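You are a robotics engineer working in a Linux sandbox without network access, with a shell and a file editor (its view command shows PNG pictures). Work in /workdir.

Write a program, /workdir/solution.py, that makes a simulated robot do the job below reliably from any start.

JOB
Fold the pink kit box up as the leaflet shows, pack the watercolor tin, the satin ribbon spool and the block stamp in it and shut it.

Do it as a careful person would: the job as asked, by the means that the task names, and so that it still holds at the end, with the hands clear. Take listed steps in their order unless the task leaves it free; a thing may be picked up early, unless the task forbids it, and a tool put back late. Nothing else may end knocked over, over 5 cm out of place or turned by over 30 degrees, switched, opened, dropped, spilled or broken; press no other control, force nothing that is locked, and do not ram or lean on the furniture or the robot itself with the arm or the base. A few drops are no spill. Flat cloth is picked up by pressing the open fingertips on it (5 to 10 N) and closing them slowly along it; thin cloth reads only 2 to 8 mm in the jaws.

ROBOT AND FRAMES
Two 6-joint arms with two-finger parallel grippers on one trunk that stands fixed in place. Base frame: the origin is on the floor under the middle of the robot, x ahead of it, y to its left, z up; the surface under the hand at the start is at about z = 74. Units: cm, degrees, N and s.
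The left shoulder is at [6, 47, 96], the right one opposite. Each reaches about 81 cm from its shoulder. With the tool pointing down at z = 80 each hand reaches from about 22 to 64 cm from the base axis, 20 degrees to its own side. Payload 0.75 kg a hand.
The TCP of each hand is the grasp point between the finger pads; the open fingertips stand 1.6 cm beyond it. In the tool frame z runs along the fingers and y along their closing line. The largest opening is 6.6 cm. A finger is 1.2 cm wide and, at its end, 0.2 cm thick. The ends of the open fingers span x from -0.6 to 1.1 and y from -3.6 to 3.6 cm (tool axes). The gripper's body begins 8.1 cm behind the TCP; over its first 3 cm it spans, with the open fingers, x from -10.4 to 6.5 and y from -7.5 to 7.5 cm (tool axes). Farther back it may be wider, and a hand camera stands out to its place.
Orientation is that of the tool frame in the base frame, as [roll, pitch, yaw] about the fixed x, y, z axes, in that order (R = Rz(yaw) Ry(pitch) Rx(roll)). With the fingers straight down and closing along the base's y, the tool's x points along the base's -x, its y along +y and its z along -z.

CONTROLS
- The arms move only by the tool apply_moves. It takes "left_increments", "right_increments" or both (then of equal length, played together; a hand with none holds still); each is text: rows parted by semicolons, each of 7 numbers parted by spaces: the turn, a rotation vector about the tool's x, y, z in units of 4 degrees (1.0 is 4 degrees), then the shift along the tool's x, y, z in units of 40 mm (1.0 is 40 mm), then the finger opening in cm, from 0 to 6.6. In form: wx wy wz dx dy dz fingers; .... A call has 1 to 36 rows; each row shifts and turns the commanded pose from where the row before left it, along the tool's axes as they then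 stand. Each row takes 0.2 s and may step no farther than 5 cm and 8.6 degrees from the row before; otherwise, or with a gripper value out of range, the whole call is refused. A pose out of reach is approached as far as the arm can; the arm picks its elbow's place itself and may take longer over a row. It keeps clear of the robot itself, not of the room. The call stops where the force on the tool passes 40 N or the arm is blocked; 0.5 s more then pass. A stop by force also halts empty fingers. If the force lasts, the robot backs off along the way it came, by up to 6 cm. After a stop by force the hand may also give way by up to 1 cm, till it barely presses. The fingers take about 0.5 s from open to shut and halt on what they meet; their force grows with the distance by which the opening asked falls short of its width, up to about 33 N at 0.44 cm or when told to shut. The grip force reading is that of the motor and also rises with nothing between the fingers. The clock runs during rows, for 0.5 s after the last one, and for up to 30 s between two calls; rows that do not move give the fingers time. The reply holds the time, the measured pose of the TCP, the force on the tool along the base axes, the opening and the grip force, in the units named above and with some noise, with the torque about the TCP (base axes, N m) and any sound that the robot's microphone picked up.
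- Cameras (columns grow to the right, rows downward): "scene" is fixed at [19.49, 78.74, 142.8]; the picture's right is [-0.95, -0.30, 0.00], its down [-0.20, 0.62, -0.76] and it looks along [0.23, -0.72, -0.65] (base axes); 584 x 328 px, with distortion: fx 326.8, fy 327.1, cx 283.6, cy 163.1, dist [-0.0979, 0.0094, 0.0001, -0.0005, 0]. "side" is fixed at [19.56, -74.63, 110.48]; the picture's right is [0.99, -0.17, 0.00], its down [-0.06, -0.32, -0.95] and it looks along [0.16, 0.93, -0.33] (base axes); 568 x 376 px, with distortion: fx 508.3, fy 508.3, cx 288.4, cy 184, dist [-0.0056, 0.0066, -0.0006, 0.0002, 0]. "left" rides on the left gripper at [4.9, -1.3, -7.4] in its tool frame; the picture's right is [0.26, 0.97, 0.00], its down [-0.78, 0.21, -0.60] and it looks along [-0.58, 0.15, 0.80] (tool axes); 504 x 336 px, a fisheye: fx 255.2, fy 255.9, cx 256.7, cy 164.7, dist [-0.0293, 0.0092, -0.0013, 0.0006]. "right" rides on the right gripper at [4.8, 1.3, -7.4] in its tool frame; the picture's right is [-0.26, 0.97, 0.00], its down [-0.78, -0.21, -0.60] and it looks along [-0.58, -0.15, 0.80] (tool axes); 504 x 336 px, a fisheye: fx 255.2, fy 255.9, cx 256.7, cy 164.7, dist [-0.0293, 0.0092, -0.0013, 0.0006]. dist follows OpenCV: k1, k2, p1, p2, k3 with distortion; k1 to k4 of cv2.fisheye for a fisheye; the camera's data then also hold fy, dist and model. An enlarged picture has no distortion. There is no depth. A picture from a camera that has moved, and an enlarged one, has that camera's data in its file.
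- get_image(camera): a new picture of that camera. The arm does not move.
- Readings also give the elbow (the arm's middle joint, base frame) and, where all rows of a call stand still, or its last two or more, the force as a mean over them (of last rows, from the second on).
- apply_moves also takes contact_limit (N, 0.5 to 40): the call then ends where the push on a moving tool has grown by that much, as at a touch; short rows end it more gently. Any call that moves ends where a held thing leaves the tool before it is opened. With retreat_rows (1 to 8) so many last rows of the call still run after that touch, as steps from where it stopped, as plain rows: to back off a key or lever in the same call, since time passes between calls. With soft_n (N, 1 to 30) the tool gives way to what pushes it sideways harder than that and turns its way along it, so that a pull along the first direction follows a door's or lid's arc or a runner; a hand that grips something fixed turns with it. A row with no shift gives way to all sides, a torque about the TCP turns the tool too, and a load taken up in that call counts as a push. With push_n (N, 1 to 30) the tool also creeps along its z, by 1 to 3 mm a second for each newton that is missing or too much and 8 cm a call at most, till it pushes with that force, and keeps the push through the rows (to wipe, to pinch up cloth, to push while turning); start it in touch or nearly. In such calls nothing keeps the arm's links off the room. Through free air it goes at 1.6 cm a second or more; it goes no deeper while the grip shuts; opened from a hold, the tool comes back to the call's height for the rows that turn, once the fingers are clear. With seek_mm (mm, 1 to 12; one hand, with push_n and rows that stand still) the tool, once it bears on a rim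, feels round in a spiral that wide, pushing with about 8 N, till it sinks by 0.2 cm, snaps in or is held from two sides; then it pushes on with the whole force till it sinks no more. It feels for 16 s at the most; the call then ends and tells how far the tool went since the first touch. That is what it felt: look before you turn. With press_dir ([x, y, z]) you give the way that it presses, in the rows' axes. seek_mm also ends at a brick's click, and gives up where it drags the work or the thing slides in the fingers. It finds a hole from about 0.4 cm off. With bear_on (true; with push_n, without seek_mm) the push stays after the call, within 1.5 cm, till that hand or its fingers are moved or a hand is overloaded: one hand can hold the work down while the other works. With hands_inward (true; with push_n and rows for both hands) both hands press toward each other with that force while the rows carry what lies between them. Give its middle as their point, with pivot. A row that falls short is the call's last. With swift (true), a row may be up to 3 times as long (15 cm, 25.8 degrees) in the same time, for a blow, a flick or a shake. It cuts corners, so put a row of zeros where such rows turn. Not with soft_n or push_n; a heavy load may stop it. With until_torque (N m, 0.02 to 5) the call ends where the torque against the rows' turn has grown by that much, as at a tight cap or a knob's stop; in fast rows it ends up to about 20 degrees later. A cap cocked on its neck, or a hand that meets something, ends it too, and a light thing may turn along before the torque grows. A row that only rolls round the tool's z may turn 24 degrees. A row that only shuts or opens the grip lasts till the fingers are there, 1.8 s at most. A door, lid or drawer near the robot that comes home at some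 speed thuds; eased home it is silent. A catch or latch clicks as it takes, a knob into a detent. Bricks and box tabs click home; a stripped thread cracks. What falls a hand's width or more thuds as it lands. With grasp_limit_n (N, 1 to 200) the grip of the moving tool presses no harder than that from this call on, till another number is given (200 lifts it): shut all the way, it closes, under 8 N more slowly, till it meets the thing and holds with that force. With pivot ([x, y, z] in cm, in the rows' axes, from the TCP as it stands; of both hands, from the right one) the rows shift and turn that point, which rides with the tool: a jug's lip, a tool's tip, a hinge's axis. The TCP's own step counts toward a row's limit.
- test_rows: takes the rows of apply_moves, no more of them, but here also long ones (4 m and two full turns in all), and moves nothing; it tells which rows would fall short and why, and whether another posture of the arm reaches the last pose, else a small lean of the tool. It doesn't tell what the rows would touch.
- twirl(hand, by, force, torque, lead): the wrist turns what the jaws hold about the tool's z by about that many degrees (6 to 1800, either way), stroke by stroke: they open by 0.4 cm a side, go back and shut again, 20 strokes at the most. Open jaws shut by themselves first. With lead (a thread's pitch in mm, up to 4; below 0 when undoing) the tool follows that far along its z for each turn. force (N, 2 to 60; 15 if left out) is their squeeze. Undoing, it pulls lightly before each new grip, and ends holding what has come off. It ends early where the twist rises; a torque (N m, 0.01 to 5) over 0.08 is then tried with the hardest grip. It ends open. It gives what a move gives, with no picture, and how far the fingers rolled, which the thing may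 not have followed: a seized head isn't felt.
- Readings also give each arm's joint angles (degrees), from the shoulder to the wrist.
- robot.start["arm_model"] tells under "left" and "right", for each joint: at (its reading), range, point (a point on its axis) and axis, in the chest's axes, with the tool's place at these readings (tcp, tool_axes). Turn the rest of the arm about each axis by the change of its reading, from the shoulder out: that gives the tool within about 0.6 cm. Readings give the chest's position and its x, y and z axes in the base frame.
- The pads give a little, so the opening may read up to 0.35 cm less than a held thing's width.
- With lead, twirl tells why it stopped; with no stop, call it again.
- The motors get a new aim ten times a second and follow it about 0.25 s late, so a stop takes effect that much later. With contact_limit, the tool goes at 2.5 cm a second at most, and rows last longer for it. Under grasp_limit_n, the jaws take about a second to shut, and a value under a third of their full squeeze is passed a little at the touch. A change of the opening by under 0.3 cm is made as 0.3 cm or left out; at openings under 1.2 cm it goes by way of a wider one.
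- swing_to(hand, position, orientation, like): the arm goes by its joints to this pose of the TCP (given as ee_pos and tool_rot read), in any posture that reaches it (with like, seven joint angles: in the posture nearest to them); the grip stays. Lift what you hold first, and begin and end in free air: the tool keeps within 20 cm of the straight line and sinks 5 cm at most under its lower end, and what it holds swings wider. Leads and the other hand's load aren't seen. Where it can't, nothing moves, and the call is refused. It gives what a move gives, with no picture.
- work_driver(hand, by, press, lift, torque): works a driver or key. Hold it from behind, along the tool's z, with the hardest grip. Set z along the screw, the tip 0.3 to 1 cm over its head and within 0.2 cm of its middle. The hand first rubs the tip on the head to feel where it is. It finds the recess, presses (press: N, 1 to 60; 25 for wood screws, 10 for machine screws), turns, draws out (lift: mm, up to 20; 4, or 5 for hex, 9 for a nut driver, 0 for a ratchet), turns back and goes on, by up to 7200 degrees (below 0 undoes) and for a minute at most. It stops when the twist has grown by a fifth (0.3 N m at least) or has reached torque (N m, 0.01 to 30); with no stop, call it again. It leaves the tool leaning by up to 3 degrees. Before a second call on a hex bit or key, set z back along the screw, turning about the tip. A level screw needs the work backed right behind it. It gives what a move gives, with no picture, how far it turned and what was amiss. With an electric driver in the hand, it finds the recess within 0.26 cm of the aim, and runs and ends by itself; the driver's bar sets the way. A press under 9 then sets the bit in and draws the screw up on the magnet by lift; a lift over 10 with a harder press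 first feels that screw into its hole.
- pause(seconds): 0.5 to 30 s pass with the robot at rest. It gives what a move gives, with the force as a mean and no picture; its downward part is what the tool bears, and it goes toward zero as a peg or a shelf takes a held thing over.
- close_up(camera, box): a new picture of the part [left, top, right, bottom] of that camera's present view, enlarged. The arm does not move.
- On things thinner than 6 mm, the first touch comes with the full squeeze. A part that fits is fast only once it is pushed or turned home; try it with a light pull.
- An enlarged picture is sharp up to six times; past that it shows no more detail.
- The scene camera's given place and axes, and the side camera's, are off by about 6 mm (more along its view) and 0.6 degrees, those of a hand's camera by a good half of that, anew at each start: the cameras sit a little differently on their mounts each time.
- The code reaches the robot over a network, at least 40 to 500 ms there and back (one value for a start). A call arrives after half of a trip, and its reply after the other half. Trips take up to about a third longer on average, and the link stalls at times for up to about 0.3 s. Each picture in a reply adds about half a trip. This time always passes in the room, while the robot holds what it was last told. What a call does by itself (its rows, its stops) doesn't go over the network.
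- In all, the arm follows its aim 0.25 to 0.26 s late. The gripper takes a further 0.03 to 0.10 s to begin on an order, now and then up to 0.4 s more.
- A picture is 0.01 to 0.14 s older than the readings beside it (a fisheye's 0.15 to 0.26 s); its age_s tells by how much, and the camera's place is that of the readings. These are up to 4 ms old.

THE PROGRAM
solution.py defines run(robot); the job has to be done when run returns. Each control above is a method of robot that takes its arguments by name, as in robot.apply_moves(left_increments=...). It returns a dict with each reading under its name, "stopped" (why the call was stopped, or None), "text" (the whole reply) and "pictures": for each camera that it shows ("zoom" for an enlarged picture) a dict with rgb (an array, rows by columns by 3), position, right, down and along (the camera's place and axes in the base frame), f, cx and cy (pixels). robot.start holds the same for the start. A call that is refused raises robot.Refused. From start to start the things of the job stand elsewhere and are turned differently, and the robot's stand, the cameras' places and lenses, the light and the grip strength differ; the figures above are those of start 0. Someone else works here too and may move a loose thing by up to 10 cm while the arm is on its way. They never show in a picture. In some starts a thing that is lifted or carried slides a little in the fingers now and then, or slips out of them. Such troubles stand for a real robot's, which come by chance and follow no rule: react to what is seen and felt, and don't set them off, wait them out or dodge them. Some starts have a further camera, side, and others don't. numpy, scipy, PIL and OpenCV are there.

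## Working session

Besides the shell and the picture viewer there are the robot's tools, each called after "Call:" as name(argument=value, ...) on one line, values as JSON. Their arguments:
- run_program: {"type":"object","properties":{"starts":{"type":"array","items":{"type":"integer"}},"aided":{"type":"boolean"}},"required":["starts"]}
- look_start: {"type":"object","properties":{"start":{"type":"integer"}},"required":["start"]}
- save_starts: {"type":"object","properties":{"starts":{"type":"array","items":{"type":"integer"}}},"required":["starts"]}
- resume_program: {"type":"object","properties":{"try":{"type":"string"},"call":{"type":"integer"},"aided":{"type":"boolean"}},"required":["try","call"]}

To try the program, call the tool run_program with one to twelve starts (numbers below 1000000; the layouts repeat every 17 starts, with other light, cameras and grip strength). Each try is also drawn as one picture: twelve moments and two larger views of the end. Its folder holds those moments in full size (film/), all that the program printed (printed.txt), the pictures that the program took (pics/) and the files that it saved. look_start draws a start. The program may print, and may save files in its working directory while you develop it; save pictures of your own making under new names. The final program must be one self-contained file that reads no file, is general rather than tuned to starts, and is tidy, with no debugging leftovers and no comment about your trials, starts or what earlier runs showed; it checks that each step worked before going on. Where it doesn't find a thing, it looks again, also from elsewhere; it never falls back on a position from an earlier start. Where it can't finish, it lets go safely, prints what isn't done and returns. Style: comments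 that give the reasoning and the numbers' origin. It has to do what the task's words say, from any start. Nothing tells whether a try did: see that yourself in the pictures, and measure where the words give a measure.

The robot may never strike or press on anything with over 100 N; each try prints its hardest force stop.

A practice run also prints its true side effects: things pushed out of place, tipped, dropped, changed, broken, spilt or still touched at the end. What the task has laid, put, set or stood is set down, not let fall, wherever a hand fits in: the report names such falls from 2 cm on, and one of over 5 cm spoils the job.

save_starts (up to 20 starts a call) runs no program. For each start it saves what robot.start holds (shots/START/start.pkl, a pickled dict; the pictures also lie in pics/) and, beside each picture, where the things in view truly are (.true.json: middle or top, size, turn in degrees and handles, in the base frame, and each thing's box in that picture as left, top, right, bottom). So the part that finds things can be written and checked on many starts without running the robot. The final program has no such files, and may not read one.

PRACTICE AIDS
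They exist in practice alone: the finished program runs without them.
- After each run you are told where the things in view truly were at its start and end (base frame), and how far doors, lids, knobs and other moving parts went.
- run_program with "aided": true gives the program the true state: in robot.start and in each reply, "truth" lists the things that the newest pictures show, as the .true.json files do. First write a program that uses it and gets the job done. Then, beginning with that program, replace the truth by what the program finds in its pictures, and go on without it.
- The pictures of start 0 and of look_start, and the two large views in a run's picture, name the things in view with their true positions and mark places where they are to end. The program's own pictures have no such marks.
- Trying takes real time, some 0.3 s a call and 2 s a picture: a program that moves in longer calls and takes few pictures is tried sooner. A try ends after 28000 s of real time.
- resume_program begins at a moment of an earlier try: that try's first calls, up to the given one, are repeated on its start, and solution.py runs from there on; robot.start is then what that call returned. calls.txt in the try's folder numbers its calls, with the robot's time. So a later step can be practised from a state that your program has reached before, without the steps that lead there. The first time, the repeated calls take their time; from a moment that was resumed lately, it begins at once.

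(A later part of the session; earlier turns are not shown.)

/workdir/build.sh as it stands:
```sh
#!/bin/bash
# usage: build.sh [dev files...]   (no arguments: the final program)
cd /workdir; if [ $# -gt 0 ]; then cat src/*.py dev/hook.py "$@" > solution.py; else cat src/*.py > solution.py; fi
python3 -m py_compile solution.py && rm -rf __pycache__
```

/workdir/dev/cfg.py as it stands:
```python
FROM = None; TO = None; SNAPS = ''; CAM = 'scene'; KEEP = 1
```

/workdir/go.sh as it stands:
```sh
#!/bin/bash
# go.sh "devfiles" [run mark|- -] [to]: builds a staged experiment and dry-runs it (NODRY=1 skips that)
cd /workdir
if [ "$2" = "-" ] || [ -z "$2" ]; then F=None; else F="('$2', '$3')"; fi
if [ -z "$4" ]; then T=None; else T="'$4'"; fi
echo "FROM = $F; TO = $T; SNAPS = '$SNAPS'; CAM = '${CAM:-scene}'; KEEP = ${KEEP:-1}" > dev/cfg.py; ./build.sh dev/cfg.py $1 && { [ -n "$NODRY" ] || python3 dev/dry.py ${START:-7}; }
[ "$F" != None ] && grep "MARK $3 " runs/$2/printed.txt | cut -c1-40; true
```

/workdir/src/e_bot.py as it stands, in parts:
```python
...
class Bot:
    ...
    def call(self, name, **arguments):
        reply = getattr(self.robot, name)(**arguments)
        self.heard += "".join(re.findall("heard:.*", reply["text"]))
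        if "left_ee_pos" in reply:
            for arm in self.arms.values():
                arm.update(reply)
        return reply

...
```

```bash
cd /workdir && diff keep/src_061/h_job.py src/h_job.py; grep -h "pinch inner" runs/06*/printed.txt; for L in "0, leaning(20, -X), Y, 52" "-2, leaning(20, -X), Y, 52" "-3, leaning(15, -X), Y, 50" "-3, leaning(22, -X), Y, 52"; do sed -i "s/self.pinch_up, .*, Y, [0-9]*)     # the rim/self.pinch_up, $L)     # the rim/" src/h_job.py; echo "== $L"; ./go.sh dev/z1.py - - break_creases | tail -5; done
```

```text
85c85
<         self.bend(self.right, "inner", 12, self.pinch_up, 0, leaning(12, -X), Y)
---
>         self.bend(self.right, "inner", 12, self.pinch_up, 0, leaning(12, -X), Y, 48)     # the rim takes 10 degrees
87,88c87,88
<         self.bend(self.left, "sideR", 12, self.pinch_up, 5.5, leaning(12, Y), X)
<         self.bend(self.left, "sideL", 12, self.pinch_up, 4, leaning(8, Y), X)
---
>         self.bend(self.left, "sideR", 12, self.pinch_up, 5.5, leaning(12, Y), X, 40)
>         self.bend(self.left, "sideL", 12, self.pinch_up, 4, leaning(8, Y), X, 40)
120c120,121
<                 self.track.expect_fold(name, {"rim": 82, "inner": 97.5}.get(name, 90), 0.5)
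---
>                 self.track.expect_fold(name, {"rim": 84, "inner": 95.5}.get(name, 90), LOCKED)
>                 del self.tries[name]
   . pinch inner 6.3 box [40.1, 5.6, 74.2] 1.0 tilt 0 rim=9.6 inner=32.3
   . pinch inner 6.34 box [39.9, 6.0, 74.2] -2.0 tilt 0 rim=10.2 inner=31.4
   . pinch inner 6.24 box [39.7, 5.7, 74.2] -1.0 tilt 0 rim=9.2 inner=46.4
== 0, leaning(20, -X), Y, 52
  XX bend:1809/pinch_up:1300 row 15 the right hand cannot reach [39.8 -9.5 77.8] [ 62.  65.  49. -39.  96.  61.]
dry trouble the right hand cannot reach [39.8 -9.5 77.8]
== -2, leaning(20, -X), Y, 52
  !! bend:1809/pinch_up:1300 limit 2.5 right row 15/28 q [ 64.  67.  46. -40. 102.  60.]
  !! bend:1809/pinch_up:1303 limit 2.7 right row 0/14 q [ 64.  67.  46. -40. 102.  60.]
  !! bend:1809/pinch_up:1300 step -22.4 left row 13/26 q [ 46.  41.  95. -64.  20.  11.]
  !! bend:1809/pinch_up:1303 step -25.7 left row 6/12 q [ 44.  37.  91. -30.  26. -24.]
dry ok: 43 moves, 135 s
== -3, leaning(15, -X), Y, 50
  !! bend:1809/pinch_up:1300 limit 2.8 right row 15/28 q [ 63.  67.  45. -35. 104.  60.]
  !! bend:1809/pinch_up:1303 limit 3.0 right row 0/14 q [ 63.  67.  45. -35. 104.  60.]
  !! bend:1809/pinch_up:1300 step -22.4 left row 13/26 q [ 46.  41.  95. -64.  20.  11.]
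  !! bend:1809/pinch_up:1303 step -25.7 left row 6/12 q [ 44.  37.  91. -30.  26. -24.]
dry ok: 43 moves, 135 s
== -3, leaning(22, -X), Y, 52
  !! bend:1809/pinch_up:1300 step -22.4 left row 13/26 q [ 46.  41.  95. -64.  20.  11.]
  !! bend:1809/pinch_up:1303 step -25.7 left row 6/12 q [ 44.  37.  91. -30.  26. -24.]
dry ok: 43 moves, 135 s
```

```bash
cd /workdir && for L in "-1.8, leaning(18, -X), Y, 46" ; do sed -i "s/self.pinch_up, .*, Y, [0-9]*)     # the rim/self.pinch_up, $L)     # the rim/" src/h_job.py; echo "== $L"; ./go.sh dev/z1.py - - | tail -25; done
```

```text
== -1.8, leaning(18, -X), Y, 46
  !! bend:1809/pinch_up:1300 step -22.4 left row 13/26 q [ 46.  41.  95. -64.  20.  11.]
  !! bend:1809/pinch_up:1303 step -25.7 left row 6/12 q [ 44.  37.  91. -30.  26. -24.]
  !! bend:1809/fold_ear:1360 hands 3.0 row 53/74
dry ok: 156 moves, 651 s
```

Call:
run_program(starts=[2,13,16,4], aided=true)

```text
start 2: the program ran to its end; ended at 941 s after 479 calls; force stops 0; side effects: none; picture: runs/065_start2/film.png
truly, at the start (base frame, cm): pink kit box middle [40.9, 20.8, 74.1], turned 12.0 degrees; watercolor tin middle [52.5, -16.2, 74.8], turned -168.0 degrees; pink kit box inside top [40.9, 21.0, 74.3], turned 12.0 degrees; satin ribbon spool middle [45.8, -6.5, 74.8], turned 116.0 degrees; block stamp middle [63.5, 11.0, 74.8], turned -95.0 degrees; pink kit box right back ear middle [50.4, 33.2, 74.1], turned to 0.0 degrees (shut 90.0, open 0.0); pink kit box back wall middle [38.7, 31.4, 74.1], turned to -0.0 degrees (shut 90.0, open 0.0); pink kit box right lid wing middle [47.0, 44.0, 74.1], turned to 0.0 degrees (shut 90.0, open 0.0); pink kit box lid middle [36.7, 41.5, 74.1], turned to -0.0 degrees (shut 90.0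, open 0.0); pink kit box right side middle [52.5, 23.2, 74.1], turned to -0.0 degrees (shut 90.0, open 0.0); pink kit box inner wall middle [44.5, 3.4, 74.1], turned to -0.0 degrees (shut 90.0, open 0.0); pink kit box left back ear middle [27.3, 28.5, 74.1], turned to 0.0 degrees (shut 90.0, open 0.0); pink kit box lid flap middle [34.7, 51.1, 74.1], turned to -0.0 degrees (shut 90.0, open 0.0); pink kit box left lid wing middle [26.2, 39.7, 74.1], turned to 0.0 degrees (shut 90.0, open 0.0); pink kit box left front ear middle [31.4, 8.4, 74.1], turned to -0.0 degrees (shut 90.0, open 0.0); pink kit box wall top middle [43.8, 6.8, 74.1], turned to -0.0 degrees (shut 90.0, open 0.0)
truly, at the end (base frame, cm): pink kit box middle [33.0, -19.7, 74.1], turned -30.0 degrees; watercolor tin middle [46.9, -24.1, 74.8], turned -149.0 degrees; pink kit box inside top [33.1, -19.5, 74.3], turned -30.0 degrees; satin ribbon spool middle [38.1, -18.7, 75.1], turned 157.0 degrees; block stamp middle [34.9, -23.3, 75.1], turned -120.0 degrees; pink kit box wall top middle [29.3, -26.1, 80.5], turned to 81.2 degrees (shut 90.0, open 0.0); pink kit box inner wall middle [29.5, -25.7, 77.4], turned to 98.0 degrees (shut 90.0, open 0.0); pink kit box front wall middle [29.2, -26.4, 77.3], turned to 89.6 degrees (shut 90.0, open 0.0); pink kit box right side middle [40.5, -24.0, 77.3], turned to 90.2 degrees (shut 90.0, open 0.0); pink kit box left side middle [25.5, -15.4, 77.3], turned to 90.4 degrees (shut 90.0, open 0.0); pink kit box right back ear middle [41.7, -16.0, 77.3], turned to 86.4 degrees (shut 90.0, open 0.0); pink kit box left back ear middle [31.8, -10.4, 77.3], turned to 87.0 degrees (shut 90.0, open 0.0); pink kit box back wall middle [38.1, -10.7, 75.8], turned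 to 30.6 degrees (shut 90.0, open 0.0); pink kit box right lid wing middle [49.0, -7.6, 83.1], turned to 97.1 degrees (shut 90.0, open 0.0); pink kit box left lid wing middle [35.2, 0.3, 83.1], turned to 95.6 degrees (shut 90.0, open 0.0); pink kit box lid middle [42.6, -2.9, 80.9], turned to -0.9 degrees (shut 90.0, open 0.0)
truly, parts that move: pink kit box right back ear turns from 90 (shut) to 0 (open) degrees: 0 at the start, -75 to 152.2 on the way, 86.4 at the end; pink kit box back wall turns from 90 (shut) to 0 (open) degrees: -0 at the start, -1.9 to 84.8 on the way, 30.6 at the end; pink kit box right lid wing turns from 90 (shut) to 0 (open) degrees: 0 at the start, 0 to 164 on the way, 97.1 at the end; pink kit box lid turns from 90 (shut) to 0 (open) degrees: -0 at the start, -2.1 to 11 on the way, -0.9 at the end; pink kit box right side turns from 90 (shut) to 0 (open) degrees: -0 at the start, -0 to 160.4 on the way, 90.2 at the end; pink kit box inner wall turns from 90 (shut) to 0 (open) degrees: -0 at the start, -0 to 109.5 on the way, 98 at the end; pink kit box left back ear turns from 90 (shut) to 0 (open) degrees: 0 at the start, -75.2 to 152.9 on the way, 87 at the end; pink kit box lid flap turns from 90 (shut) to 0 (open) degrees: -0 at the start, -0 to 99 on the way, 57 at the end
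1  -0.15  0.36] lid=0.2  
   see[350] 0.88 [39.4, -3.2] 1.0 err [ 0.06 -0.11 -0.35] back=37.5  
MARK open_for_packing call 355 t=704.1 box [39.4, -3.2, 74.1] 1.0 tilt 0 
   move right spool [ 49.93 -33.92] lean 8 -> [42.21 -0.18] 71 ([42.8, -0.2, 75.1], -171.0, 0)
   move right stamp [ 56.01 -27.74] lean 0 -> [42.49 -5.97] -89 ([42.5, -5.9, 75.1], -90.0, 0)
   spot[389] stamp 0.00 None [42.5, -5.9, 75.1]
   spot[401] stamp 0.69 [39.55  7.24 38.  ] [38.1, -19.8, 75.1]
   spot[403] stamp 0.70 [41.69 13.41 41.  ] [35.6, -23.4, 75.1]
   spot[406] stamp 0.65 [42.79 12.52 40.  ] [35.5, -23.7, 75.1]
   spot[408] stamp 0.00 None [34.9, -23.3, 75.1]
   spot[422] stamp 0.69 [42.36 15.03 31.5 ] [34.9, -23.3, 75.1]
   spot[424] stamp 0.71 [42.27 14.05 31.5 ] [34.9, -23.3, 75.1]
   spot[427] stamp 0.62 [43.33 12.8  33.  ] [34.9, -23.3, 75.1]
   spot[429] stamp 0.00 None [34.9, -23.3, 75.1]
Trouble: the block stamp is not to be found
   TROUBLE at call 429 box [33.0, -19.7, 74.1] -30.0 tilt 0 backearL=87.0 back=30.6 lid=-0.9?
   left tip [-6.08 32.62 19.18] gap 6.61 F [ 5.5 -3.1  0. ] q [ 28.  -6. 119.  10.  63. -41.]
   right tip [-10.05 -24.4    8.78] gap 6.61 F [2.8 2.5 4.6] q [ 39.   6. 127.  -2.  48.  -1.]
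   see[443] 0.17 [33.0, -19.7] -30.0 err [ 0.6   2.76 33.32]  !! backearL -49 not 87, back 107 not 31, wingR -2 not 97
Trouble: the box cannot be made out
   TROUBLE at call 443 box [33.0, -19.7, 74.1] -30.0 tilt 0 
   left tip [-5.98 32.43 18.75] gap 6.61 F [1.9 0.  3.5] q [ 28.  -5. 119.  10.  62. -41.]
   right tip [ -6.66 -19.6   18.56] gap 6.61 F [-7.1 -6.3 -1.8] q [ 38.   2. 112.   7.  62. -32.]
   see[457] 0.16 [33.0, -19.7] -30.0 err [ 0.54  2.72 40.93]  !! back 100 not 31, wingL -49 not 96, wingR 79 not 97
Trouble: the box cannot be made out
   TROUBLE at call 457 box [33.0, -19.7, 74.1] -30.0 tilt 0 
   left tip [-5.6  32.22 18.69] gap 6.61 F [ 2.  -1.4  3.9] q [ 28.  -4. 118.  10.  62. -41.]
   right tip [ -6.56 -19.77  18.81] gap 6.61 F [1.8 1.2 5.1] q [ 37.   1. 112.   7.  62. -32.]
   see[471] 0.20 [33.0, -19.7] -30.0 err [ 1.17  2.53 47.14]  !! backearL -49 not 87, backearR 68 not 86, back 101 not 31, wingR 87 not 97
Trouble: the box cannot be made out
   TROUBLE at call 471 box [33.0, -19.7, 74.1] -30.0 tilt 0 
   left tip [-5.96 32.16 18.99] gap 6.61 F [-0.6  0.8  2.4] q [ 28.  -5. 118.  10.  63. -41.]
   right tip [ -6.66 -19.87  18.69] gap 6.61 F [1.6 0.3 4. ] q [ 37.   1. 112.   7.  62. -32.]
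GAVE UP fill box [33.0, -19.7, 74.1] -30.0 tilt 0

start 13: the program ran to its end; ended at 1208 s after 541 calls; force stops 0; side effects: none; picture: runs/065_start13/film.png
truly, at the start (base frame, cm): pink kit box middle [44.8, 33.3, 74.1], turned 11.0 degrees; watercolor tin middle [46.3, 6.8, 74.8], turned -20.0 degrees; pink kit box inside top [44.8, 33.5, 74.3], turned 11.0 degrees; satin ribbon spool middle [40.3, -7.1, 74.8], turned 91.0 degrees; block stamp middle [64.2, 12.4, 74.8], turned -129.0 degrees; pink kit box inner wall middle [48.1, 15.8, 74.1], turned to -0.0 degrees (shut 90.0, open 0.0); pink kit box left front ear middle [35.1, 21.0, 74.1], turned to -0.0 degrees (shut 90.0, open 0.0); pink kit box back wall middle [42.8, 43.9, 74.1], turned to -0.0 degrees (shut 90.0, open 0.0); pink kit box wall top middle [47.5, 19.2, 74.1], turned to -0.0 degrees (shut 90.0, open 0.0); pink kit box left back ear middle [31.3, 41.2, 74.1], turned to 0.0 degrees (shut 90.0, open 0.0); pink kit box left side middle [33.2, 31.1, 74.1], turned to -0.0 degrees (shut 90.0, open 0.0); pink kit box front wall middle [46.8, 22.6, 74.1], turned to -0.0 degrees (shut 90.0, open 0.0); pink kit box lid middle [40.9, 54.0, 74.1], turned to 0.0 degrees (shut 90.0, open 0.0); pink kit box right back ear middle [54.5, 45.6, 74.1], turned to 0.0 degrees (shut 90.0, open 0.0); pink kit box right side middle [56.4, 35.5, 74.1], turned to -0.0 degrees (shut 90.0, open 0.0); pink kit box left lid wing middle [30.4, 52.4, 74.1], turned to 0.0 degrees (shut 90.0, open 0.0)
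truly, at the end (base frame, cm): pink kit box middle [34.4, -18.1, 74.1], turned -38.0 degrees; watercolor tin middle [55.9, -30.0, 74.8], turned -150.0 degrees; pink kit box inside top [34.5, -18.0, 74.3], turned -38.0 degrees; satin ribbon spool middle [39.5, -17.4, 75.1], turned 91.0 degrees; block stamp middle [36.2, -21.9, 75.1], turned -126.0 degrees; pink kit box wall top middle [29.8, -23.9, 80.5], turned to 82.7 degrees (shut 90.0, open 0.0); pink kit box inner wall middle [30.0, -23.6, 77.4], turned to 96.6 degrees (shut 90.0, open 0.0); pink kit box front wall middle [29.6, -24.1, 77.3], turned to 89.6 degrees (shut 90.0, open 0.0); pink kit box right side middle [41.1, -23.4, 77.3], turned to 91.2 degrees (shut 90.0, open 0.0); pink kit box left side middle [27.6, -12.7, 77.3], turned to 90.0 degrees (shut 90.0, open 0.0); pink kit box right back ear middle [43.4, -15.8, 77.2], turned to 87.5 degrees (shut 90.0, open 0.0); pink kit box left back ear middle [34.5, -8.7, 77.3], turned to 87.2 degrees (shut 90.0, open 0.0); pink kit box back wall middle [40.8, -10.0, 75.8], turned to 31.4 degrees (shut 90.0, open 0.0); pink kit box right lid wing middle [51.8, -8.6, 83.3], turned to 101.0 degrees (shut 90.0, open 0.0); pink kit box left lid wing middle [39.5, 1.1, 83.3], turned to 97.1 degrees (shut 90.0, open 0.0); pink kit box lid middle [46.3, -3.1, 81.1], turned to -0.7 degrees (shut 90.0, open 0.0)
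truly, parts that move: pink kit box inner wall turns from 90 (shut) to 0 (open) degrees: -0 at the start, -0 to 109.5 on the way, 96.6 at the end; pink kit box left front ear turns from 90 (shut) to 0 (open) degrees: -0 at the start, -76.4 to 152.9 on the way, 89.6 at the end; pink kit box back wall turns from 90 (shut) to 0 (open) degrees: -0 at the start, -1.9 to 84 on the way, 31.4 at the end; pink kit box wall top turns from 90 (shut) to 0 (open) degrees: -0 at the start, -0 to 98 on the way, 82.7 at the end; pink kit box left back ear turns from 90 (shut) to 0 (open) degrees: 0 at the start, -75 to 153.2 on the way, 87.2 at the end; pink kit box left side turns from 90 (shut) to 0 (open) degrees: -0 at the start, -0 to 160.6 on the way, 90 at the end; pink kit box front wall turns from 90 (shut) to 0 (open) degrees: -0 at the start, -0.1 to 90.4 on the way, 89.6 at the end; pink kit box lid turns from 90 (shut) to 0 (open) degrees: 0 at the start, -3.8 to 11.1 on the way, -0.7 at the end
0.16 -0.13 -0.03] back=37.4  
   see[412] 0.81 [39.0, -3.2] 1.0 err [ 0.14 -0.14 -0.03] inner=96.6  
MARK open_for_packing call 412 t=937.9 box [39.0, -3.2, 74.1] 1.0 tilt 0 
   move right spool [ 46.56 -24.29] lean 8 -> [41.89 -0.19] 71 ([41.8, 0.1, 75.1], 131.0, 0)
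   spot[434] stamp 0.68 [-0.08 -0.18  0.  ] [37.9, -28.1, 74.8]
   move right stamp [ 37.82 -28.28] lean 0 -> [42.19 -5.99] -89 ([42.1, -5.7, 75.1], -88.0, 0)
   spot[447] stamp 0.59 [12.94  8.37 -6.5 ] [42.1, -5.7, 75.1]
   spot[460] stamp 0.71 [27.68 -4.91 -0.5 ] [42.1, -5.7, 75.1]
   spot[463] stamp 0.72 [31.39 12.83 41.  ] [37.8, -18.6, 75.1]
   spot[465] stamp 0.74 [31.33 11.66 39.5 ] [37.8, -18.6, 75.1]
   spot[467] stamp 0.72 [32.04 15.32 39.  ] [36.7, -21.1, 75.1]
Trouble: the block stamp is out of reach
   TROUBLE at call 467 box [34.8, -17.3, 74.1] -38.0 tilt 0 back=33.8? flap=66.5
   left tip [15.98  8.38  9.36] gap 6.6 F [ 1.9 -1.   4.8] q [39. 47. 63.  1. 43. -4.]
   right tip [ -6.56 -19.7   19.22] gap 6.6 F [ 4.9  3.9 -1.5] q [ 39.   1. 111.   5.  62. -28.]
   see[481] 0.80 [34.7, -17.5] -37.0 err [ 0.11 -0.05 -0.1 ] backearL=87.2 flap=57.9? !! wingR 82 not 101
   spot[483] spool 0.00 None [39.9, -16.6, 75.1]
   spot[499] stamp 0.74 [31.93 16.33 38.  ] [36.6, -21.3, 75.1]
Trouble: the block stamp is out of reach
   TROUBLE at call 499 box [34.7, -17.5, 74.1] -37.0 tilt 0 back=32.4 lid=-0.6 flap=58.7
   left tip [ 0.5  30.93  9.2 ] gap 6.6 F [-0.1  0.8  3.9] q [39. 43. 70.  1. 40. -3.]
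   right tip [ 1.91 -5.56 19.26] gap 6.6 F [6.5 5.1 0.2] q [ 38.   1. 111.   6.  62. -29.]
   see[511] 0.77 [34.7, -17.5] -37.0 err [ 0.08 -0.1  -0.11] flap=57.9?  
   spot[516] stamp 0.74 [32.23 14.06 36.5 ] [36.6, -21.3, 75.1]
Trouble: the block stamp is out of reach
   TROUBLE at call 516 box [34.7, -17.5, 74.1] -37.0 tilt 0 
   left tip [ 1.73 31.09  8.37] gap 6.6 F [-6.3  5.7  2.3] q [39. 55. 46.  1. 63. -3.]
   right tip [ 1.87 -5.21 19.11] gap 6.6 F [ 6.8  5.  -0.4] q [ 39.   1. 111.   6.  62. -28.]
   see[528] 0.76 [34.7, -17.5] -37.0 err [ 0.07 -0.11 -0.24]   
   spot[533] stamp 0.75 [32.25 16.34 39.  ] [36.2, -21.9, 75.1]
Trouble: the block stamp is out of reach
   TROUBLE at call 533 box [34.4, -18.1, 74.1] -38.0 tilt 0 back=30.1 flap=63.3
   left tip [ 1.3  30.55  8.49] gap 6.6 F [-2.7  3.4  2.2] q [39. 46. 66.  1. 42. -4.]
   right tip [ 2.08 -5.29 19.2 ] gap 6.6 F [ 6.6  6.3 -0.2] q [ 38.   1. 111.   5.  62. -28.]
GAVE UP fill box [34.4, -18.1, 74.1] -38.0 tilt 0 back=31.4 flap=57.9?

start 16: the program ran to its end; ended at 924 s after 424 calls; force stops 0; side effects: none; picture: runs/065_start16/film.png
truly, at the start (base frame, cm): pink kit box middle [42.6, 11.2, 74.1], turned 21.0 degrees; watercolor tin middle [67.1, -13.6, 74.8], turned -52.0 degrees; pink kit box inside top [42.5, 11.4, 74.3], turned 21.0 degrees; satin ribbon spool middle [62.8, -27.3, 74.8], turned -5.0 degrees; block stamp middle [51.7, -21.3, 74.8], turned 140.0 degrees; pink kit box left front ear middle [35.3, -2.6, 74.1], turned to -0.0 degrees (shut 90.0, open 0.0); pink kit box inner wall middle [49.0, -5.4, 74.1], turned to -0.0 degrees (shut 90.0, open 0.0); pink kit box wall top middle [47.7, -2.1, 74.1], turned to -0.0 degrees (shut 90.0, open 0.0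); pink kit box front wall middle [46.5, 1.1, 74.1], turned to -0.0 degrees (shut 90.0, open 0.0); pink kit box left back ear middle [27.9, 16.6, 74.1], turned to 0.0 degrees (shut 90.0, open 0.0); pink kit box left side middle [31.6, 7.0, 74.1], turned to -0.0 degrees (shut 90.0, open 0.0); pink kit box back wall middle [38.7, 21.3, 74.1], turned to -0.0 degrees (shut 90.0, open 0.0); pink kit box left lid wing middle [25.0, 27.5, 74.1], turned to 0.0 degrees (shut 90.0, open 0.0); pink kit box right front ear middle [57.3, 5.9, 74.1], turned to -0.0 degrees (shut 90.0, open 0.0); pink kit box lid middle [35.0, 30.9, 74.1], turned to -0.0 degrees (shut 90.0, open 0.0); pink kit box right back ear middle [49.9, 25.0, 74.1], turned to 0.0 degrees (shut 90.0, open 0.0)
truly, at the end (base frame, cm): pink kit box middle [36.1, -22.5, 74.1], turned -33.0 degrees; watercolor tin middle [67.1, -13.6, 74.8], turned -52.0 degrees; pink kit box inside top [36.2, -22.4, 74.3], turned -33.0 degrees; satin ribbon spool middle [40.7, -21.0, 75.1], turned 33.0 degrees; block stamp middle [38.0, -26.3, 75.1], turned -124.0 degrees; pink kit box wall top middle [32.1, -28.7, 80.5], turned to 79.8 degrees (shut 90.0, open 0.0); pink kit box inner wall middle [32.3, -28.4, 77.5], turned to 99.4 degrees (shut 90.0, open 0.0); pink kit box front wall middle [32.0, -29.0, 77.3], turned to 89.6 degrees (shut 90.0, open 0.0); pink kit box left front ear middle [27.4, -25.6, 77.3], turned to 89.6 degrees (shut 90.0, open 0.0); pink kit box left side middle [28.9, -17.8, 77.3], turned to 90.5 degrees (shut 90.0, open 0.0); pink kit box right front ear middle [36.9, -31.8, 77.3], turned to 89.6 degrees (shut 90.0, open 0.0); pink kit box left back ear middle [35.4, -13.2, 77.3], turned to 86.9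 degrees (shut 90.0, open 0.0); pink kit box right side middle [43.4, -27.2, 77.3], turned to 90.5 degrees (shut 90.0, open 0.0); pink kit box right back ear middle [45.0, -19.3, 77.3], turned to 86.3 degrees (shut 90.0, open 0.0); pink kit box back wall middle [41.7, -13.9, 75.9], turned to 33.4 degrees (shut 90.0, open 0.0); pink kit box left lid wing middle [39.2, -3.2, 83.7], turned to 95.9 degrees (shut 90.0, open 0.0)
truly, parts that move: pink kit box left front ear turns from 90 (shut) to 0 (open) degrees: -0 at the start, -73.5 to 152.6 on the way, 89.6 at the end; pink kit box inner wall turns from 90 (shut) to 0 (open) degrees: -0 at the start, -0 to 110.2 on the way, 99.4 at the end; pink kit box wall top turns from 90 (shut) to 0 (open) degrees: -0 at the start, -0 to 91.9 on the way, 79.8 at the end; pink kit box front wall turns from 90 (shut) to 0 (open) degrees: -0 at the start, -0.1 to 90.4 on the way, 89.6 at the end; pink kit box left back ear turns from 90 (shut) to 0 (open) degrees: 0 at the start, -73.5 to 152 on the way, 86.9 at the end; pink kit box left side turns from 90 (shut) to 0 (open) degrees: -0 at the start, -0 to 159.7 on the way, 90.5 at the end; pink kit box back wall turns from 90 (shut) to 0 (open) degrees: -0 at the start, -1.9 to 85 on the way, 33.4 at the end; pink kit box left lid wing turns from 90 (shut) to 0 (open) degrees: 0 at the start, 0 to 162.2 on the way, 95.9 at the end
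] 0.92 [40.0, 4.9] -1.0 err [ 0.04 -0.21 -0.57] wingL=96.2 !! wingL 90 not 96
MARK crease_wings call 280 t=626.1 box [40.0, 4.9, 74.2] -1.0 tilt 0 
   . hooked back box [39.9, 4.6, 75.9] -1.0 tilt 11 
   . raised back box [40.0, 4.8, 74.2] -1.0 tilt 0 sideR=90.5 lid=7.3
   see[290] 0.92 [40.0, 4.8] -1.0 err [ 0.04 -0.24 -0.78] lid=0.2  
   see[295] 0.94 [39.2, -3.4] 1.0 err [-0.03 -0.22 -0.27] backearR=86.7 back=37.7  
MARK open_for_packing call 300 t=667.3 box [39.2, -3.4, 74.1] 1.0 tilt 0 
   move right spool [ 62.82 -27.47] lean 8 -> [41.93 -0.49] 71 ([41.6, -0.2, 75.1], 66.0, 0)
   spot[322] stamp 0.79 [ 0.13 -0.05  0.  ] [51.7, -21.3, 74.8]
   move right stamp [ 51.89 -21.4 ] lean 0 -> [42.2  -6.29] -89 ([42.1, -6.3, 75.1], -89.0, 0)
   spot[332] stamp 0.00 None [42.1, -6.3, 75.1]
   spot[346] stamp 0.72 [38.16  8.83 34.  ] [38.9, -24.8, 75.1]
   spot[348] stamp 0.77 [39.41  9.77 37.  ] [38.0, -26.3, 75.1]
   spot[350] stamp 0.75 [39.36  9.74 37.  ] [38.0, -26.3, 75.1]
Trouble: the block stamp is out of reach
   TROUBLE at call 350 box [36.1, -22.5, 74.1] -33.0 tilt 0 
   left tip [14.85  7.63  8.9 ] gap 6.59 F [ 1.5 -2.2  2.8] q [43. 53. 47. -2. 60.  4.]
   right tip [ -6.36 -19.22  18.96] gap 6.59 F [-3.9 -3.1 -1.1] q [ 37.   0. 112.  10.  62. -30.]
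   see[364] 0.83 [36.1, -22.5] -33.0 err [ 0.14 -0.2   0.02] back=33.4  
   spot[366] spool 0.00 None [40.7, -21.0, 75.1]
   spot[382] stamp 0.70 [39.43  9.44 35.5 ] [38.0, -26.3, 75.1]
Trouble: the block stamp is out of reach
   TROUBLE at call 382 box [36.1, -22.5, 74.1] -33.0 tilt 0 
   left tip [-0.15 32.41  8.7 ] gap 6.59 F [-10.   10.7   2.2] q [43. 53. 49. -2. 59.  3.]
   right tip [-2.56 -2.02 19.33] gap 6.59 F [ 6.7  4.3 -0.2] q [ 37.  -0. 113.  10.  62. -31.]
   spot[399] stamp 0.74 [39.58  9.87 37.  ] [38.0, -26.3, 75.1]
Trouble: the block stamp is out of reach
   TROUBLE at call 399 box [36.1, -22.5, 74.1] -33.0 tilt 0 
   left tip [ 0.19 32.23  8.95] gap 6.59 F [-6.1  6.1  2.3] q [43. 54. 47. -2. 61.  3.]
   right tip [-2.44 -2.   19.21] gap 6.59 F [7.7 5.5 0.7] q [ 37.  -1. 113.  10.  61. -30.]
   spot[416] stamp 0.69 [39.53  9.08 37.  ] [38.0, -26.3, 75.1]
Trouble: the block stamp is out of reach
   TROUBLE at call 416 box [36.1, -22.5, 74.1] -33.0 tilt 0 
   left tip [ 0.05 32.6   9.  ] gap 6.59 F [-11.    9.8   1.4] q [43. 53. 48. -3. 60.  4.]
   right tip [-2.41 -2.05 19.19] gap 6.59 F [ 7.   5.7 -0.3] q [ 37.  -0. 113.  10.  61. -31.]
GAVE UP fill box [36.1, -22.5, 74.1] -33.0 tilt 0

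start 4: the program ran to its end; ended at 1064 s after 504 calls; force stops 0; side effects: none; picture: runs/065_start4/film.png
truly, at the start (base frame, cm): pink kit box middle [40.0, 17.1, 74.1], turned -1.0 degrees; watercolor tin middle [35.5, -28.4, 74.8], turned -122.0 degrees; pink kit box inside top [40.0, 17.3, 74.3], turned -1.0 degrees; satin ribbon spool middle [40.8, -12.3, 74.8], turned 35.0 degrees; block stamp middle [59.0, -21.4, 74.8], turned 18.0 degrees; pink kit box left front ear middle [28.0, 7.0, 74.1], turned to -0.0 degrees (shut 90.0, open 0.0); pink kit box left side middle [28.2, 17.3, 74.1], turned to -0.0 degrees (shut 90.0, open 0.0); pink kit box front wall middle [39.8, 6.3, 74.1], turned to -0.0 degrees (shut 90.0, open 0.0); pink kit box inner wall middle [39.7, -0.7, 74.1], turned to -0.0 degrees (shut 90.0, open 0.0); pink kit box wall top middle [39.7, 2.8, 74.1], turned to -0.0 degrees (shut 90.0, open 0.0); pink kit box left back ear middle [28.4, 27.6, 74.1], turned to 0.0 degrees (shut 90.0, open 0.0); pink kit box back wall middle [40.2, 27.9, 74.1], turned to -0.0 degrees (shut 90.0, open 0.0); pink kit box right front ear middle [51.6, 6.6, 74.1], turned to -0.0 degrees (shut 90.0, open 0.0); pink kit box right side middle [51.8, 16.9, 74.1], turned to -0.0 degrees (shut 90.0, open 0.0); pink kit box left lid wing middle [29.8, 38.8, 74.1], turned to 0.0 degrees (shut 90.0, open 0.0); pink kit box right back ear middle [52.0, 27.1, 74.1], turned to 0.0 degrees (shut 90.0, open 0.0)
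truly, at the end (base frame, cm): pink kit box middle [36.8, -11.6, 74.1], turned -36.0 degrees; watercolor tin middle [35.5, -28.4, 74.8], turned -122.0 degrees; pink kit box inside top [36.9, -11.5, 74.3], turned -36.0 degrees; satin ribbon spool middle [41.4, -10.5, 75.1], turned 69.0 degrees; block stamp middle [38.7, -15.5, 75.1], turned 55.0 degrees; pink kit box wall top middle [32.5, -17.5, 80.5], turned to 81.7 degrees (shut 90.0, open 0.0); pink kit box front wall middle [32.3, -17.8, 77.3], turned to 89.6 degrees (shut 90.0, open 0.0); pink kit box inner wall middle [32.7, -17.2, 77.4], turned to 97.6 degrees (shut 90.0, open 0.0); pink kit box right side middle [43.8, -16.7, 77.3], turned to 91.2 degrees (shut 90.0, open 0.0); pink kit box left side middle [29.9, -6.5, 77.3], turned to 90.9 degrees (shut 90.0, open 0.0); pink kit box right back ear middle [45.8, -8.9, 77.2], turned to 87.5 degrees (shut 90.0, open 0.0); pink kit box left lid wing middle [41.1, 7.9, 83.4], turned to 94.5 degrees (shut 90.0, open 0.0); pink kit box left back ear middle [36.6, -2.3, 77.3], turned to 88.8 degrees (shut 90.0, open 0.0); pink kit box back wall middle [42.9, -3.2, 75.8], turned to 31.7 degrees (shut 90.0, open 0.0); pink kit box lid flap middle [51.8, 8.9, 87.5], turned to 56.6 degrees (shut 90.0, open 0.0); pink kit box right lid wing middle [54.2, -1.7, 83.4], turned to 91.2 degrees (shut 90.0, open 0.0)
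truly, parts that move: pink kit box left front ear turns from 90 (shut) to 0 (open) degrees: -0 at the start, -72.4 to 150.8 on the way, 89.7 at the end; pink kit box left side turns from 90 (shut) to 0 (open) degrees: -0 at the start, -0 to 159.3 on the way, 90.9 at the end; pink kit box front wall turns from 90 (shut) to 0 (open) degrees: -0 at the start, -0.1 to 90.4 on the way, 89.6 at the end; pink kit box inner wall turns from 90 (shut) to 0 (open) degrees: -0 at the start, -0 to 110.6 on the way, 97.6 at the end; pink kit box wall top turns from 90 (shut) to 0 (open) degrees: -0 at the start, -0 to 97.3 on the way, 81.7 at the end; pink kit box left back ear turns from 90 (shut) to 0 (open) degrees: 0 at the start, -72.3 to 155.1 on the way, 88.8 at the end; pink kit box back wall turns from 90 (shut) to 0 (open) degrees: -0 at the start, -1.9 to 38.5 on the way, 31.7 at the end; pink kit box right front ear turns from 90 (shut) to 0 (open) degrees: -0 at the start, -75.9 to 151.8 on the way, 89.7 at the end
 -23.8, 74.8]
   move right spool [ 46.85 -24.36] lean 8 -> [42.27 -0.29] 70 ([41.8, 0.3, 75.1], 105.0, 0)
   spot[397] spool 0.90 [ 0.25 -0.59  0.  ] [41.8, 0.3, 75.1]
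   spot[399] stamp 0.87 [ 0.02 -0.71 -1.  ] [59.0, -21.4, 74.8]
   spot[401] stamp 0.83 [-0.05 -0.73 -1.  ] [59.0, -21.4, 74.8]
   move right stamp [ 59.02 -22.11] lean 8 -> [42.51 -6.08] -90 ([42.4, -5.5, 75.1], 91.0, 0)
   spot[414] stamp 0.50 [  4.18 -13.6   -4.  ] [42.4, -5.5, 75.1]
   spot[426] stamp 0.79 [ 46.05  10.34 -78.5 ] [38.9, -14.9, 75.1]
Trouble: the block stamp is out of reach
   TROUBLE at call 426 box [37.2, -10.9, 74.1] -37.0 tilt 0 back=33.2 flap=64.9
   left tip [20.86 13.04  9.48] gap 6.6 F [0.4 0.4 4.4] q [34. 49. 58. -1. 45. -2.]
   right tip [ -6.72 -19.74  19.28] gap 6.6 F [ 6.4  3.7 -1.6] q [ 35.  -1. 113.  14.  61. -31.]
   see[440] 0.88 [37.0, -11.2] -36.0 err [ 0.18 -0.42 -0.99] back=34.5 flap=56.7  
   spot[442] spool 0.86 [ 0.16 -0.53 -0.  ] [41.6, -10.1, 75.1]
   spot[444] spool 0.89 [ 0.16 -0.53 -0.  ] [41.6, -10.1, 75.1]
   spot[447] stamp 0.82 [ 58.42  15.17 -70.5 ] [38.8, -15.1, 75.1]
   spot[460] stamp 0.81 [ 47.35   9.96 -80.5 ] [38.7, -15.5, 75.1]
   spot[462] stamp 0.79 [ 48.33   8.41 -82.5 ] [38.7, -15.5, 75.1]
Trouble: the block stamp is out of reach
   TROUBLE at call 462 box [36.8, -11.6, 74.1] -36.0 tilt 0 back=32.7 lid=-0.5
   left tip [ 2.25 31.87  9.21] gap 6.6 F [ 2.1 -1.4  4.3] q [33. 42. 71. -0. 40. -3.]
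   right tip [  3.61 -11.65  19.29] gap 6.6 F [ 6.4  3.8 -1.8] q [ 36.  -1. 112.  14.  61. -30.]
   see[474] 0.87 [36.8, -11.6] -36.0 err [ 0.17 -0.43 -0.86] back=31.7  
   spot[476] spool 0.90 [ 0.14 -0.57 -0.  ] [41.4, -10.5, 75.1]
   spot[479] stamp 0.80 [ 47.26   9.43 -82.  ] [38.7, -15.5, 75.1]
Trouble: the block stamp is out of reach
   TROUBLE at call 479 box [36.8, -11.6, 74.1] -36.0 tilt 0 
   left tip [ 3.79 32.09  9.23] gap 6.6 F [-2.4  1.8  3.6] q [33. 46. 64. -1. 43. -2.]
   right tip [  3.28 -11.32  19.23] gap 6.6 F [ 5.7  4.  -1. ] q [ 36.  -1. 113.  14.  61. -31.]
   spot[493] spool 0.89 [ 0.14 -0.57 -0.  ] [41.4, -10.5, 75.1]
   spot[496] stamp 0.80 [ 44.41  10.84 -82.  ] [38.7, -15.5, 75.1]
Trouble: the block stamp is out of reach
   TROUBLE at call 496 box [36.8, -11.6, 74.1] -36.0 tilt 0 
   left tip [ 2.   31.97  8.83] gap 6.6 F [-9.4  6.5  3.1] q [33. 42. 71. -1. 40. -1.]
   right tip [  3.39 -11.21  19.17] gap 6.6 F [ 7.   4.5 -1.3] q [ 36.  -0. 112.  14.  61. -30.]
GAVE UP fill box [36.8, -11.6, 74.1] -36.0 tilt 0
```

```bash
cd /workdir && ls runs/065_start4/pics | awk -F_ '$1>=408 && $1<=430' | grep png | tr '\n' ' '; cat dev/mont.py; grep -n -E "^ *(41[0-9]|42[0-9]) " runs/065_start4/calls.txt | cut -c1-150; for s in 2 13 16 4; do echo "== $s"; grep -v "^   \. " runs/065_start$s/printed.txt | sed -n '1,/MARK open_for/p' | cut -c1-170 | grep -E "MARK|!!|Trouble|STOP|move|draw|heard|spot"; done
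```

```text
413_zoom.png 414_zoom.png 415_left.png 419_zoom.png 420_zoom.png 421_left.png 423_zoom.png 424_zoom.png 425_left.png 426_right.png 429_right.png import sys, cv2, numpy as np
# usage: mont.py out cols width files...
out, cols, w = sys.argv[1], int(sys.argv[2]), int(sys.argv[3])
ims=[]
for f in sys.argv[4:]:
    im=cv2.imread(f); s=w/im.shape[1]
    im=cv2.resize(im,(w,int(im.shape[0]*s)),interpolation=cv2.INTER_AREA if s<1 else cv2.INTER_CUBIC)
    if np.percentile(im,95)<200: im=np.clip(255*(im/ max(np.percentile(im,99),120))**0.8,0,255).astype(np.uint8)
    cv2.putText(im,f.split('/')[-1][:-4],(4,14),0,0.5,(0,255,255),1); ims.append(im)
rows=[]
for i in range(0,len(ims),cols):
    r=ims[i:i+cols]; h=max(x.shape[0] for x in r)
    r=[np.pad(x,((0,h-x.shape[0]),(0,0),(0,0))) for x in r]+[np.zeros((h,w,3),np.uint8)]*(cols-len(r))
    rows.append(np.hstack(r))
cv2.imwrite(out,np.vstack(rows))
410:410 869.0 s apply_moves
411:411 870.7 s apply_moves
412:412 873.5 s apply_moves
413:413 876.2 s apply_moves
414:414 876.4 s get_image
415:415 879.3 s apply_moves
416:416 879.5 s get_image
417:417 881.8 s apply_moves
418:418 882.0 s get_image
419:419 884.5 s apply_moves
420:420 884.7 s get_image
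421:421 885.0 s close_up
422:422 885.2 s close_up
423:423 885.6 s get_image
424:424 895.1 s apply_moves
425:425 899.0 s apply_moves
426:426 899.1 s get_image
427:427 899.9 s close_up
428:428 900.2 s get_image
429:429 900.4 s get_image
== 2
MARK look_round call 47 t=62.9 box [40.9, 20.8, 74.1] 12.0 tilt 0 
   move right r tin [ 52.68 -16.31] lean 0 -> [ 47. -24.] 30 ([46.8, -24.0, 74.8], -150.0, 0)
   move right spool [45.95 -6.65] lean 0 -> [ 50. -34.] 0 ([49.8, -33.8, 74.8], 118.0, 0)
   spot[85] stamp 0.71 [ 0.2  -0.21  0.5 ] [63.5, 11.0, 74.8]
   move left stamp [63.63 10.73] lean 40 -> [41. -4.] 60 ([41.2, -3.6, 75.0], -121.0, 3)
   spot[102] stamp 0.75 [ 0.15 -0.09 -0.5 ] [41.2, -3.6, 75.0]
   move right stamp [41.37 -3.79] lean 0 -> [ 56. -28.] 30 ([55.9, -27.6, 74.8], -150.0, 0)
MARK make_ready call 159 t=225.7 box [39.9, 5.5, 74.2] 0.0 tilt 0 
MARK break_creases call 202 t=293.4 box [39.4, 6.0, 74.2] 1.0 tilt 0 
MARK sides call 228 t=356.6 box [39.2, 5.9, 74.2] 1.0 tilt 0 
MARK front_ears call 249 t=415.8 box [39.3, 5.9, 74.1] 1.0 tilt 0 
   [263] heard: click, click
MARK front_wall call 264 t=466.9 box [39.3, 5.9, 74.2] 1.0 tilt 0 frontearL=89.6 frontearR=89.6 front=89.6 rim=80.8 inner=98.4
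MARK back_ears call 293 t=529.4 box [40.2, 5.0, 74.2] 0.0 tilt 0 
MARK bend_lid_parts call 322 t=628.4 box [40.3, 5.2, 74.1] -1.0 tilt 0 
MARK crease_wings call 335 t=666.7 box [40.2, 5.2, 74.2] -1.0 tilt 0 
MARK open_for_packing call 355 t=704.1 box [39.4, -3.2, 74.1] 1.0 tilt 0 
== 13
   spot[49] stamp 0.91 [ 0.7  -0.38 -1.  ] [64.2, 12.4, 74.8]
MARK look_round call 49 t=88.2 box [44.8, 33.3, 74.1] 11.0 tilt 0 
   move right spool [40.44 -7.09] lean 0 -> [ 47. -24.] -30 ([46.6, -24.1, 74.8], 60.0, 0)
   spot[71] r tin 0.86 [ 0.62 -0.13  0.  ] [46.3, 6.8, 74.8]
   move left r tin [46.39  6.93] lean 0 -> [35.  0.] -60 ([34.8, 0.4, 74.8], -60.0, 0)
   move right r tin [34.94  0.55] lean 0 -> [ 56. -30.] 30 ([55.9, -30.0, 74.8], -150.0, 0)
   spot[102] stamp 0.88 [ 0.86 -0.43  0.5 ] [64.2, 12.4, 74.8]
   spot[104] stamp 0.73 [ 0.97 -0.52 -1.  ] [64.2, 12.4, 74.8]
   move left stamp [65.06 11.97] lean 40 -> [41. -4.] 60 ([40.3, -3.5, 74.8], -119.0, 0)
   spot[117] stamp 0.63 [-1.88  0.9   0.5 ] [40.3, -3.5, 74.8]
   spot[130] stamp 0.75 [ 0.16 -0.   -1.  ] [40.3, -3.5, 74.8]
   spot[132] stamp 0.73 [ 0.16 -0.   -1.  ] [40.3, -3.5, 74.8]
   spot[134] stamp 0.70 [ 0.1   0.03 -1.  ] [40.3, -3.5, 74.8]
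   move right stamp [40.46 -3.5 ] lean 0 -> [ 38. -28.] 30 ([37.9, -28.1, 74.8], -150.0, 0)
MARK make_ready call 202 t=372.3 box [40.8, 5.5, 74.2] 2.0 tilt 0 
MARK break_creases call 260 t=478.4 box [40.6, 5.6, 74.2] 1.0 tilt 0 
MARK sides call 285 t=548.1 box [40.4, 5.3, 74.2] 2.0 tilt 0 
MARK front_ears call 306 t=612.8 box [40.5, 5.2, 74.1] 1.0 tilt 0 
   [314] STOP stopped in row 8 (right hand): the held thing left the tool; the commanded pose is now the [0.1, 0.6, 2.0] [0.6, 0.0, 1.2]
   [315] STOP stopped in row 24 (right hand): the held thing left the tool; the commanded pose is now th [-0.4, 0.8, 2.7] [6.0, 8.3, 1.2]
   [323] heard: click, click
MARK front_wall call 329 t=685.1 box [40.4, 5.1, 74.2] 0.0 tilt 0 frontearL=89.6 sideR=91.2 front=89.6 rim=81.4 inner=97.9
MARK back_ears call 350 t=745.0 box [40.4, 5.1, 74.2] 0.0 tilt 0 
MARK bend_lid_parts call 379 t=851.9 box [40.5, 4.9, 74.1] 0.0 tilt 0 
   see[392] 0.82 [40.5, 4.9] 0.0 err [ 0.18 -0.17 -0.38] wingL=97.5 !! wingL 91 not 98
MARK crease_wings call 392 t=894.2 box [40.5, 4.9, 74.2] 0.0 tilt 0 
MARK open_for_packing call 412 t=937.9 box [39.0, -3.2, 74.1] 1.0 tilt 0 
== 16
MARK look_round call 48 t=76.5 box [42.6, 11.2, 74.1] 21.0 tilt 0 
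MARK make_ready call 92 t=130.8 box [40.1, 5.1, 74.2] 1.0 tilt 0 
MARK break_creases call 134 t=210.3 box [39.9, 5.6, 74.2] 3.0 tilt 0 
MARK sides call 159 t=277.6 box [39.7, 5.6, 74.2] 4.0 tilt 0 
MARK front_ears call 192 t=355.7 box [39.8, 5.0, 74.1] 0.0 tilt 0 
   [200] STOP stopped in row 16 (right hand): the held thing left the tool; the commanded pose is now th [-2.2, 1.9, 2.7] [2.0, 2.4, 0.0]
   [202] STOP stopped in row 2 (right hand): the held thing left the tool; the commanded pose is now the [-2.0, 0.6, 1.9] [7.5, 8.6, 0.9]
   [212] heard: click, click
MARK front_wall call 213 t=419.4 box [39.8, 5.1, 74.2] -1.0 tilt 0 frontearL=89.6 sideR=91.2 frontearR=89.6 front=89.6 rim=80.3 inner=99.0
MARK back_ears call 238 t=481.6 box [39.9, 4.8, 74.2] -1.0 tilt 0 
MARK bend_lid_parts call 267 t=585.5 box [40.0, 4.9, 74.1] -1.0 tilt 0 
   see[280] 0.92 [40.0, 4.9] -1.0 err [ 0.04 -0.21 -0.57] wingL=96.2 !! wingL 90 not 96
MARK crease_wings call 280 t=626.1 box [40.0, 4.9, 74.2] -1.0 tilt 0 
MARK open_for_packing call 300 t=667.3 box [39.2, -3.4, 74.1] 1.0 tilt 0 
== 4
MARK look_round call 46 t=67.6 box [40.0, 17.1, 74.1] -1.0 tilt 0 
   move right spool [ 41.02 -12.44] lean 0 -> [ 47. -24.] 0 ([46.9, -23.8, 74.8], 35.0, 0)
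MARK make_ready call 106 t=144.7 box [39.8, 5.7, 74.2] 0.0 tilt 0 
MARK break_creases call 150 t=219.1 box [39.8, 5.7, 74.2] 1.0 tilt 0 
MARK sides call 176 t=285.8 box [39.5, 5.7, 74.2] 2.0 tilt 0 
MARK front_ears call 197 t=347.6 box [39.5, 5.7, 74.1] 2.0 tilt 0 
   [213] heard: click, click
MARK front_wall call 214 t=403.4 box [39.4, 5.7, 74.2] 2.0 tilt 0 sideL=90.0 frontearL=89.6 sideR=91.2 frontearR=89.6 front=89.6 rim=80.8 inner=98.4
   see[239] 0.86 [39.5, 5.5] 2.0 err [ 0.36 -0.39  0.04] backearL=89.3 !! backearL 83 not 89
MARK back_ears call 239 t=464.9 box [39.5, 5.5, 74.2] 2.0 tilt 0 
   see[249] 0.90 [39.4, 5.4] 2.0 err [ 0.42 -0.3  -0.35] back=35.4 flap=1.4 !! backearL 83 not 89
   see[268] 0.82 [39.4, 5.4] 1.0 err [ 0.41 -0.34  0.07] lid=-0.8 flap=56.3 !! backearL 83 not 89
MARK bend_lid_parts call 268 t=566.9 box [39.4, 5.4, 74.1] 1.0 tilt 0 
   see[277] 0.36 [38.3, 5.1] 9.0 err [ 0.27 -1.1  -4.28] lid=-0.9 wingR=60.0 !! backearL 82 not 89, wingR 71 not 60
Trouble: the box cannot be made out
   see[291] 0.76 [38.3, 5.1] 9.0 err [ 0.31 -0.48 -0.9 ] back=8.7 !! backearL 83 not 89
   see[306] 0.86 [39.6, 5.3] 1.0 err [ 0.4  -0.38 -0.57]  !! backearL 83 not 89
   see[313] 0.75 [38.4, 4.7] 8.0 err [ 0.46 -0.49 -0.79] lid=-0.9 wingR=60.0 !! backearL 83 not 89
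Trouble: the fold wingR does not stay
MARK crease_wings call 359 t=773.3 box [39.1, 5.5, 74.2] 2.0 tilt 0 
MARK open_for_packing call 379 t=813.2 box [39.2, -2.9, 74.1] 1.0 tilt 0 
```

```bash
cd /workdir && ls runs/065_start4/pics | grep png | tail -90 | tr '\n' ' '; echo; grep -c -E "get_image|close_up" runs/065_start4/calls.txt; ls runs/065_start4/pics | grep -c png; python3 - <<'E'
import re
for s,calls in ((4,(397,414,426)),(2,(389,401)),(16,(332,346)),(13,(447,460,117))):
    L=[l.split() for l in open(f'/workdir/runs/065_start{s}/calls.txt')]
    print(s,[ (c,L[c-1]) for c in calls])
E
```

```text
362_zoom.png 363_left.png 364_zoom.png 365_right.png 366_left.png 367_zoom.png 372_zoom.png 373_zoom.png 374_left.png 375_right.png 379_zoom.png 380_zoom.png 381_right.png 389_zoom.png 390_zoom.png 391_left.png 396_zoom.png 397_zoom.png 398_left.png 403_zoom.png 404_zoom.png 405_left.png 413_zoom.png 414_zoom.png 415_left.png 419_zoom.png 420_zoom.png 421_left.png 423_zoom.png 424_zoom.png 425_left.png 426_right.png 429_right.png 431_right.png 445_right.png 447_right.png 449_right.png 462_right.png 464_right.png 466_right.png 468_right.png 469_zoom.png 470_zoom.png 471_left.png 475_left.png 476_zoom.png 477_right.png 478_left.png 479_zoom.png 484_zoom.png 485_zoom.png 486_left.png 487_right.png 488_scene.png 489_side.png 491_right.png 493_right.png 496_left.png 499_right.png 501_right.png 504_right.png 505_zoom.png 506_zoom.png 507_left.png 510_left.png 512_left.png 513_zoom.png 514_right.png 515_left.png 516_zoom.png 521_zoom.png 522_zoom.png 523_left.png 524_right.png 526_right.png 530_left.png 531_zoom.png 532_right.png 533_left.png 534_zoom.png 539_zoom.png 540_zoom.png 541_left.png 542_right.png 544_right.png 547_left.png 548_zoom.png 549_right.png 550_left.png 551_zoom.png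 
241
245
4 [(397, ['397', '845.9', 's', 'get_image']), (414, ['414', '876.4', 's', 'get_image']), (426, ['426', '899.1', 's', 'get_image'])]
2 [(389, ['389', '762.2', 's', 'get_image']), (401, ['401', '783.3', 's', 'get_image'])]
16 [(332, ['332', '733.2', 's', 'get_image']), (346, ['346', '761.0', 's', 'get_image'])]
13 [(447, ['447', '1008.8', 's', 'get_image']), (460, ['460', '1034.8', 's', 'get_image']), (117, ['117', '232.9', 's', 'get_image'])]
```

```bash
cd /workdir && cat > dev/pic.py <<'E'
import sys, os
# pic.py run call... -> file names of the pictures taken at these calls
run=sys.argv[1]; L=[l.split() for l in open(f'/workdir/runs/{run}/calls.txt') if l[:1].isdigit()]
calls=[int(l[0]) for l in L if l[3] in ('get_image','close_up')]
files=sorted([f for f in os.listdir(f'/workdir/runs/{run}/pics') if f.endswith('.png') and not f.startswith('000')], key=lambda f:int(f.split('_')[0]))
m=dict(zip(calls,files[-len(calls):]))
print(' '.join(f'/workdir/runs/{run}/pics/'+m[int(c)] for c in sys.argv[2:]))
E
python3 dev/mont.py pics/m.png 3 504 $(python3 dev/pic.py 065_start4 397 414 426) $(python3 dev/pic.py 065_start2 389 401) $(python3 dev/pic.py 065_start16 332 346) $(python3 dev/pic.py 065_start13 447 117)
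```

```text
(no output)
```

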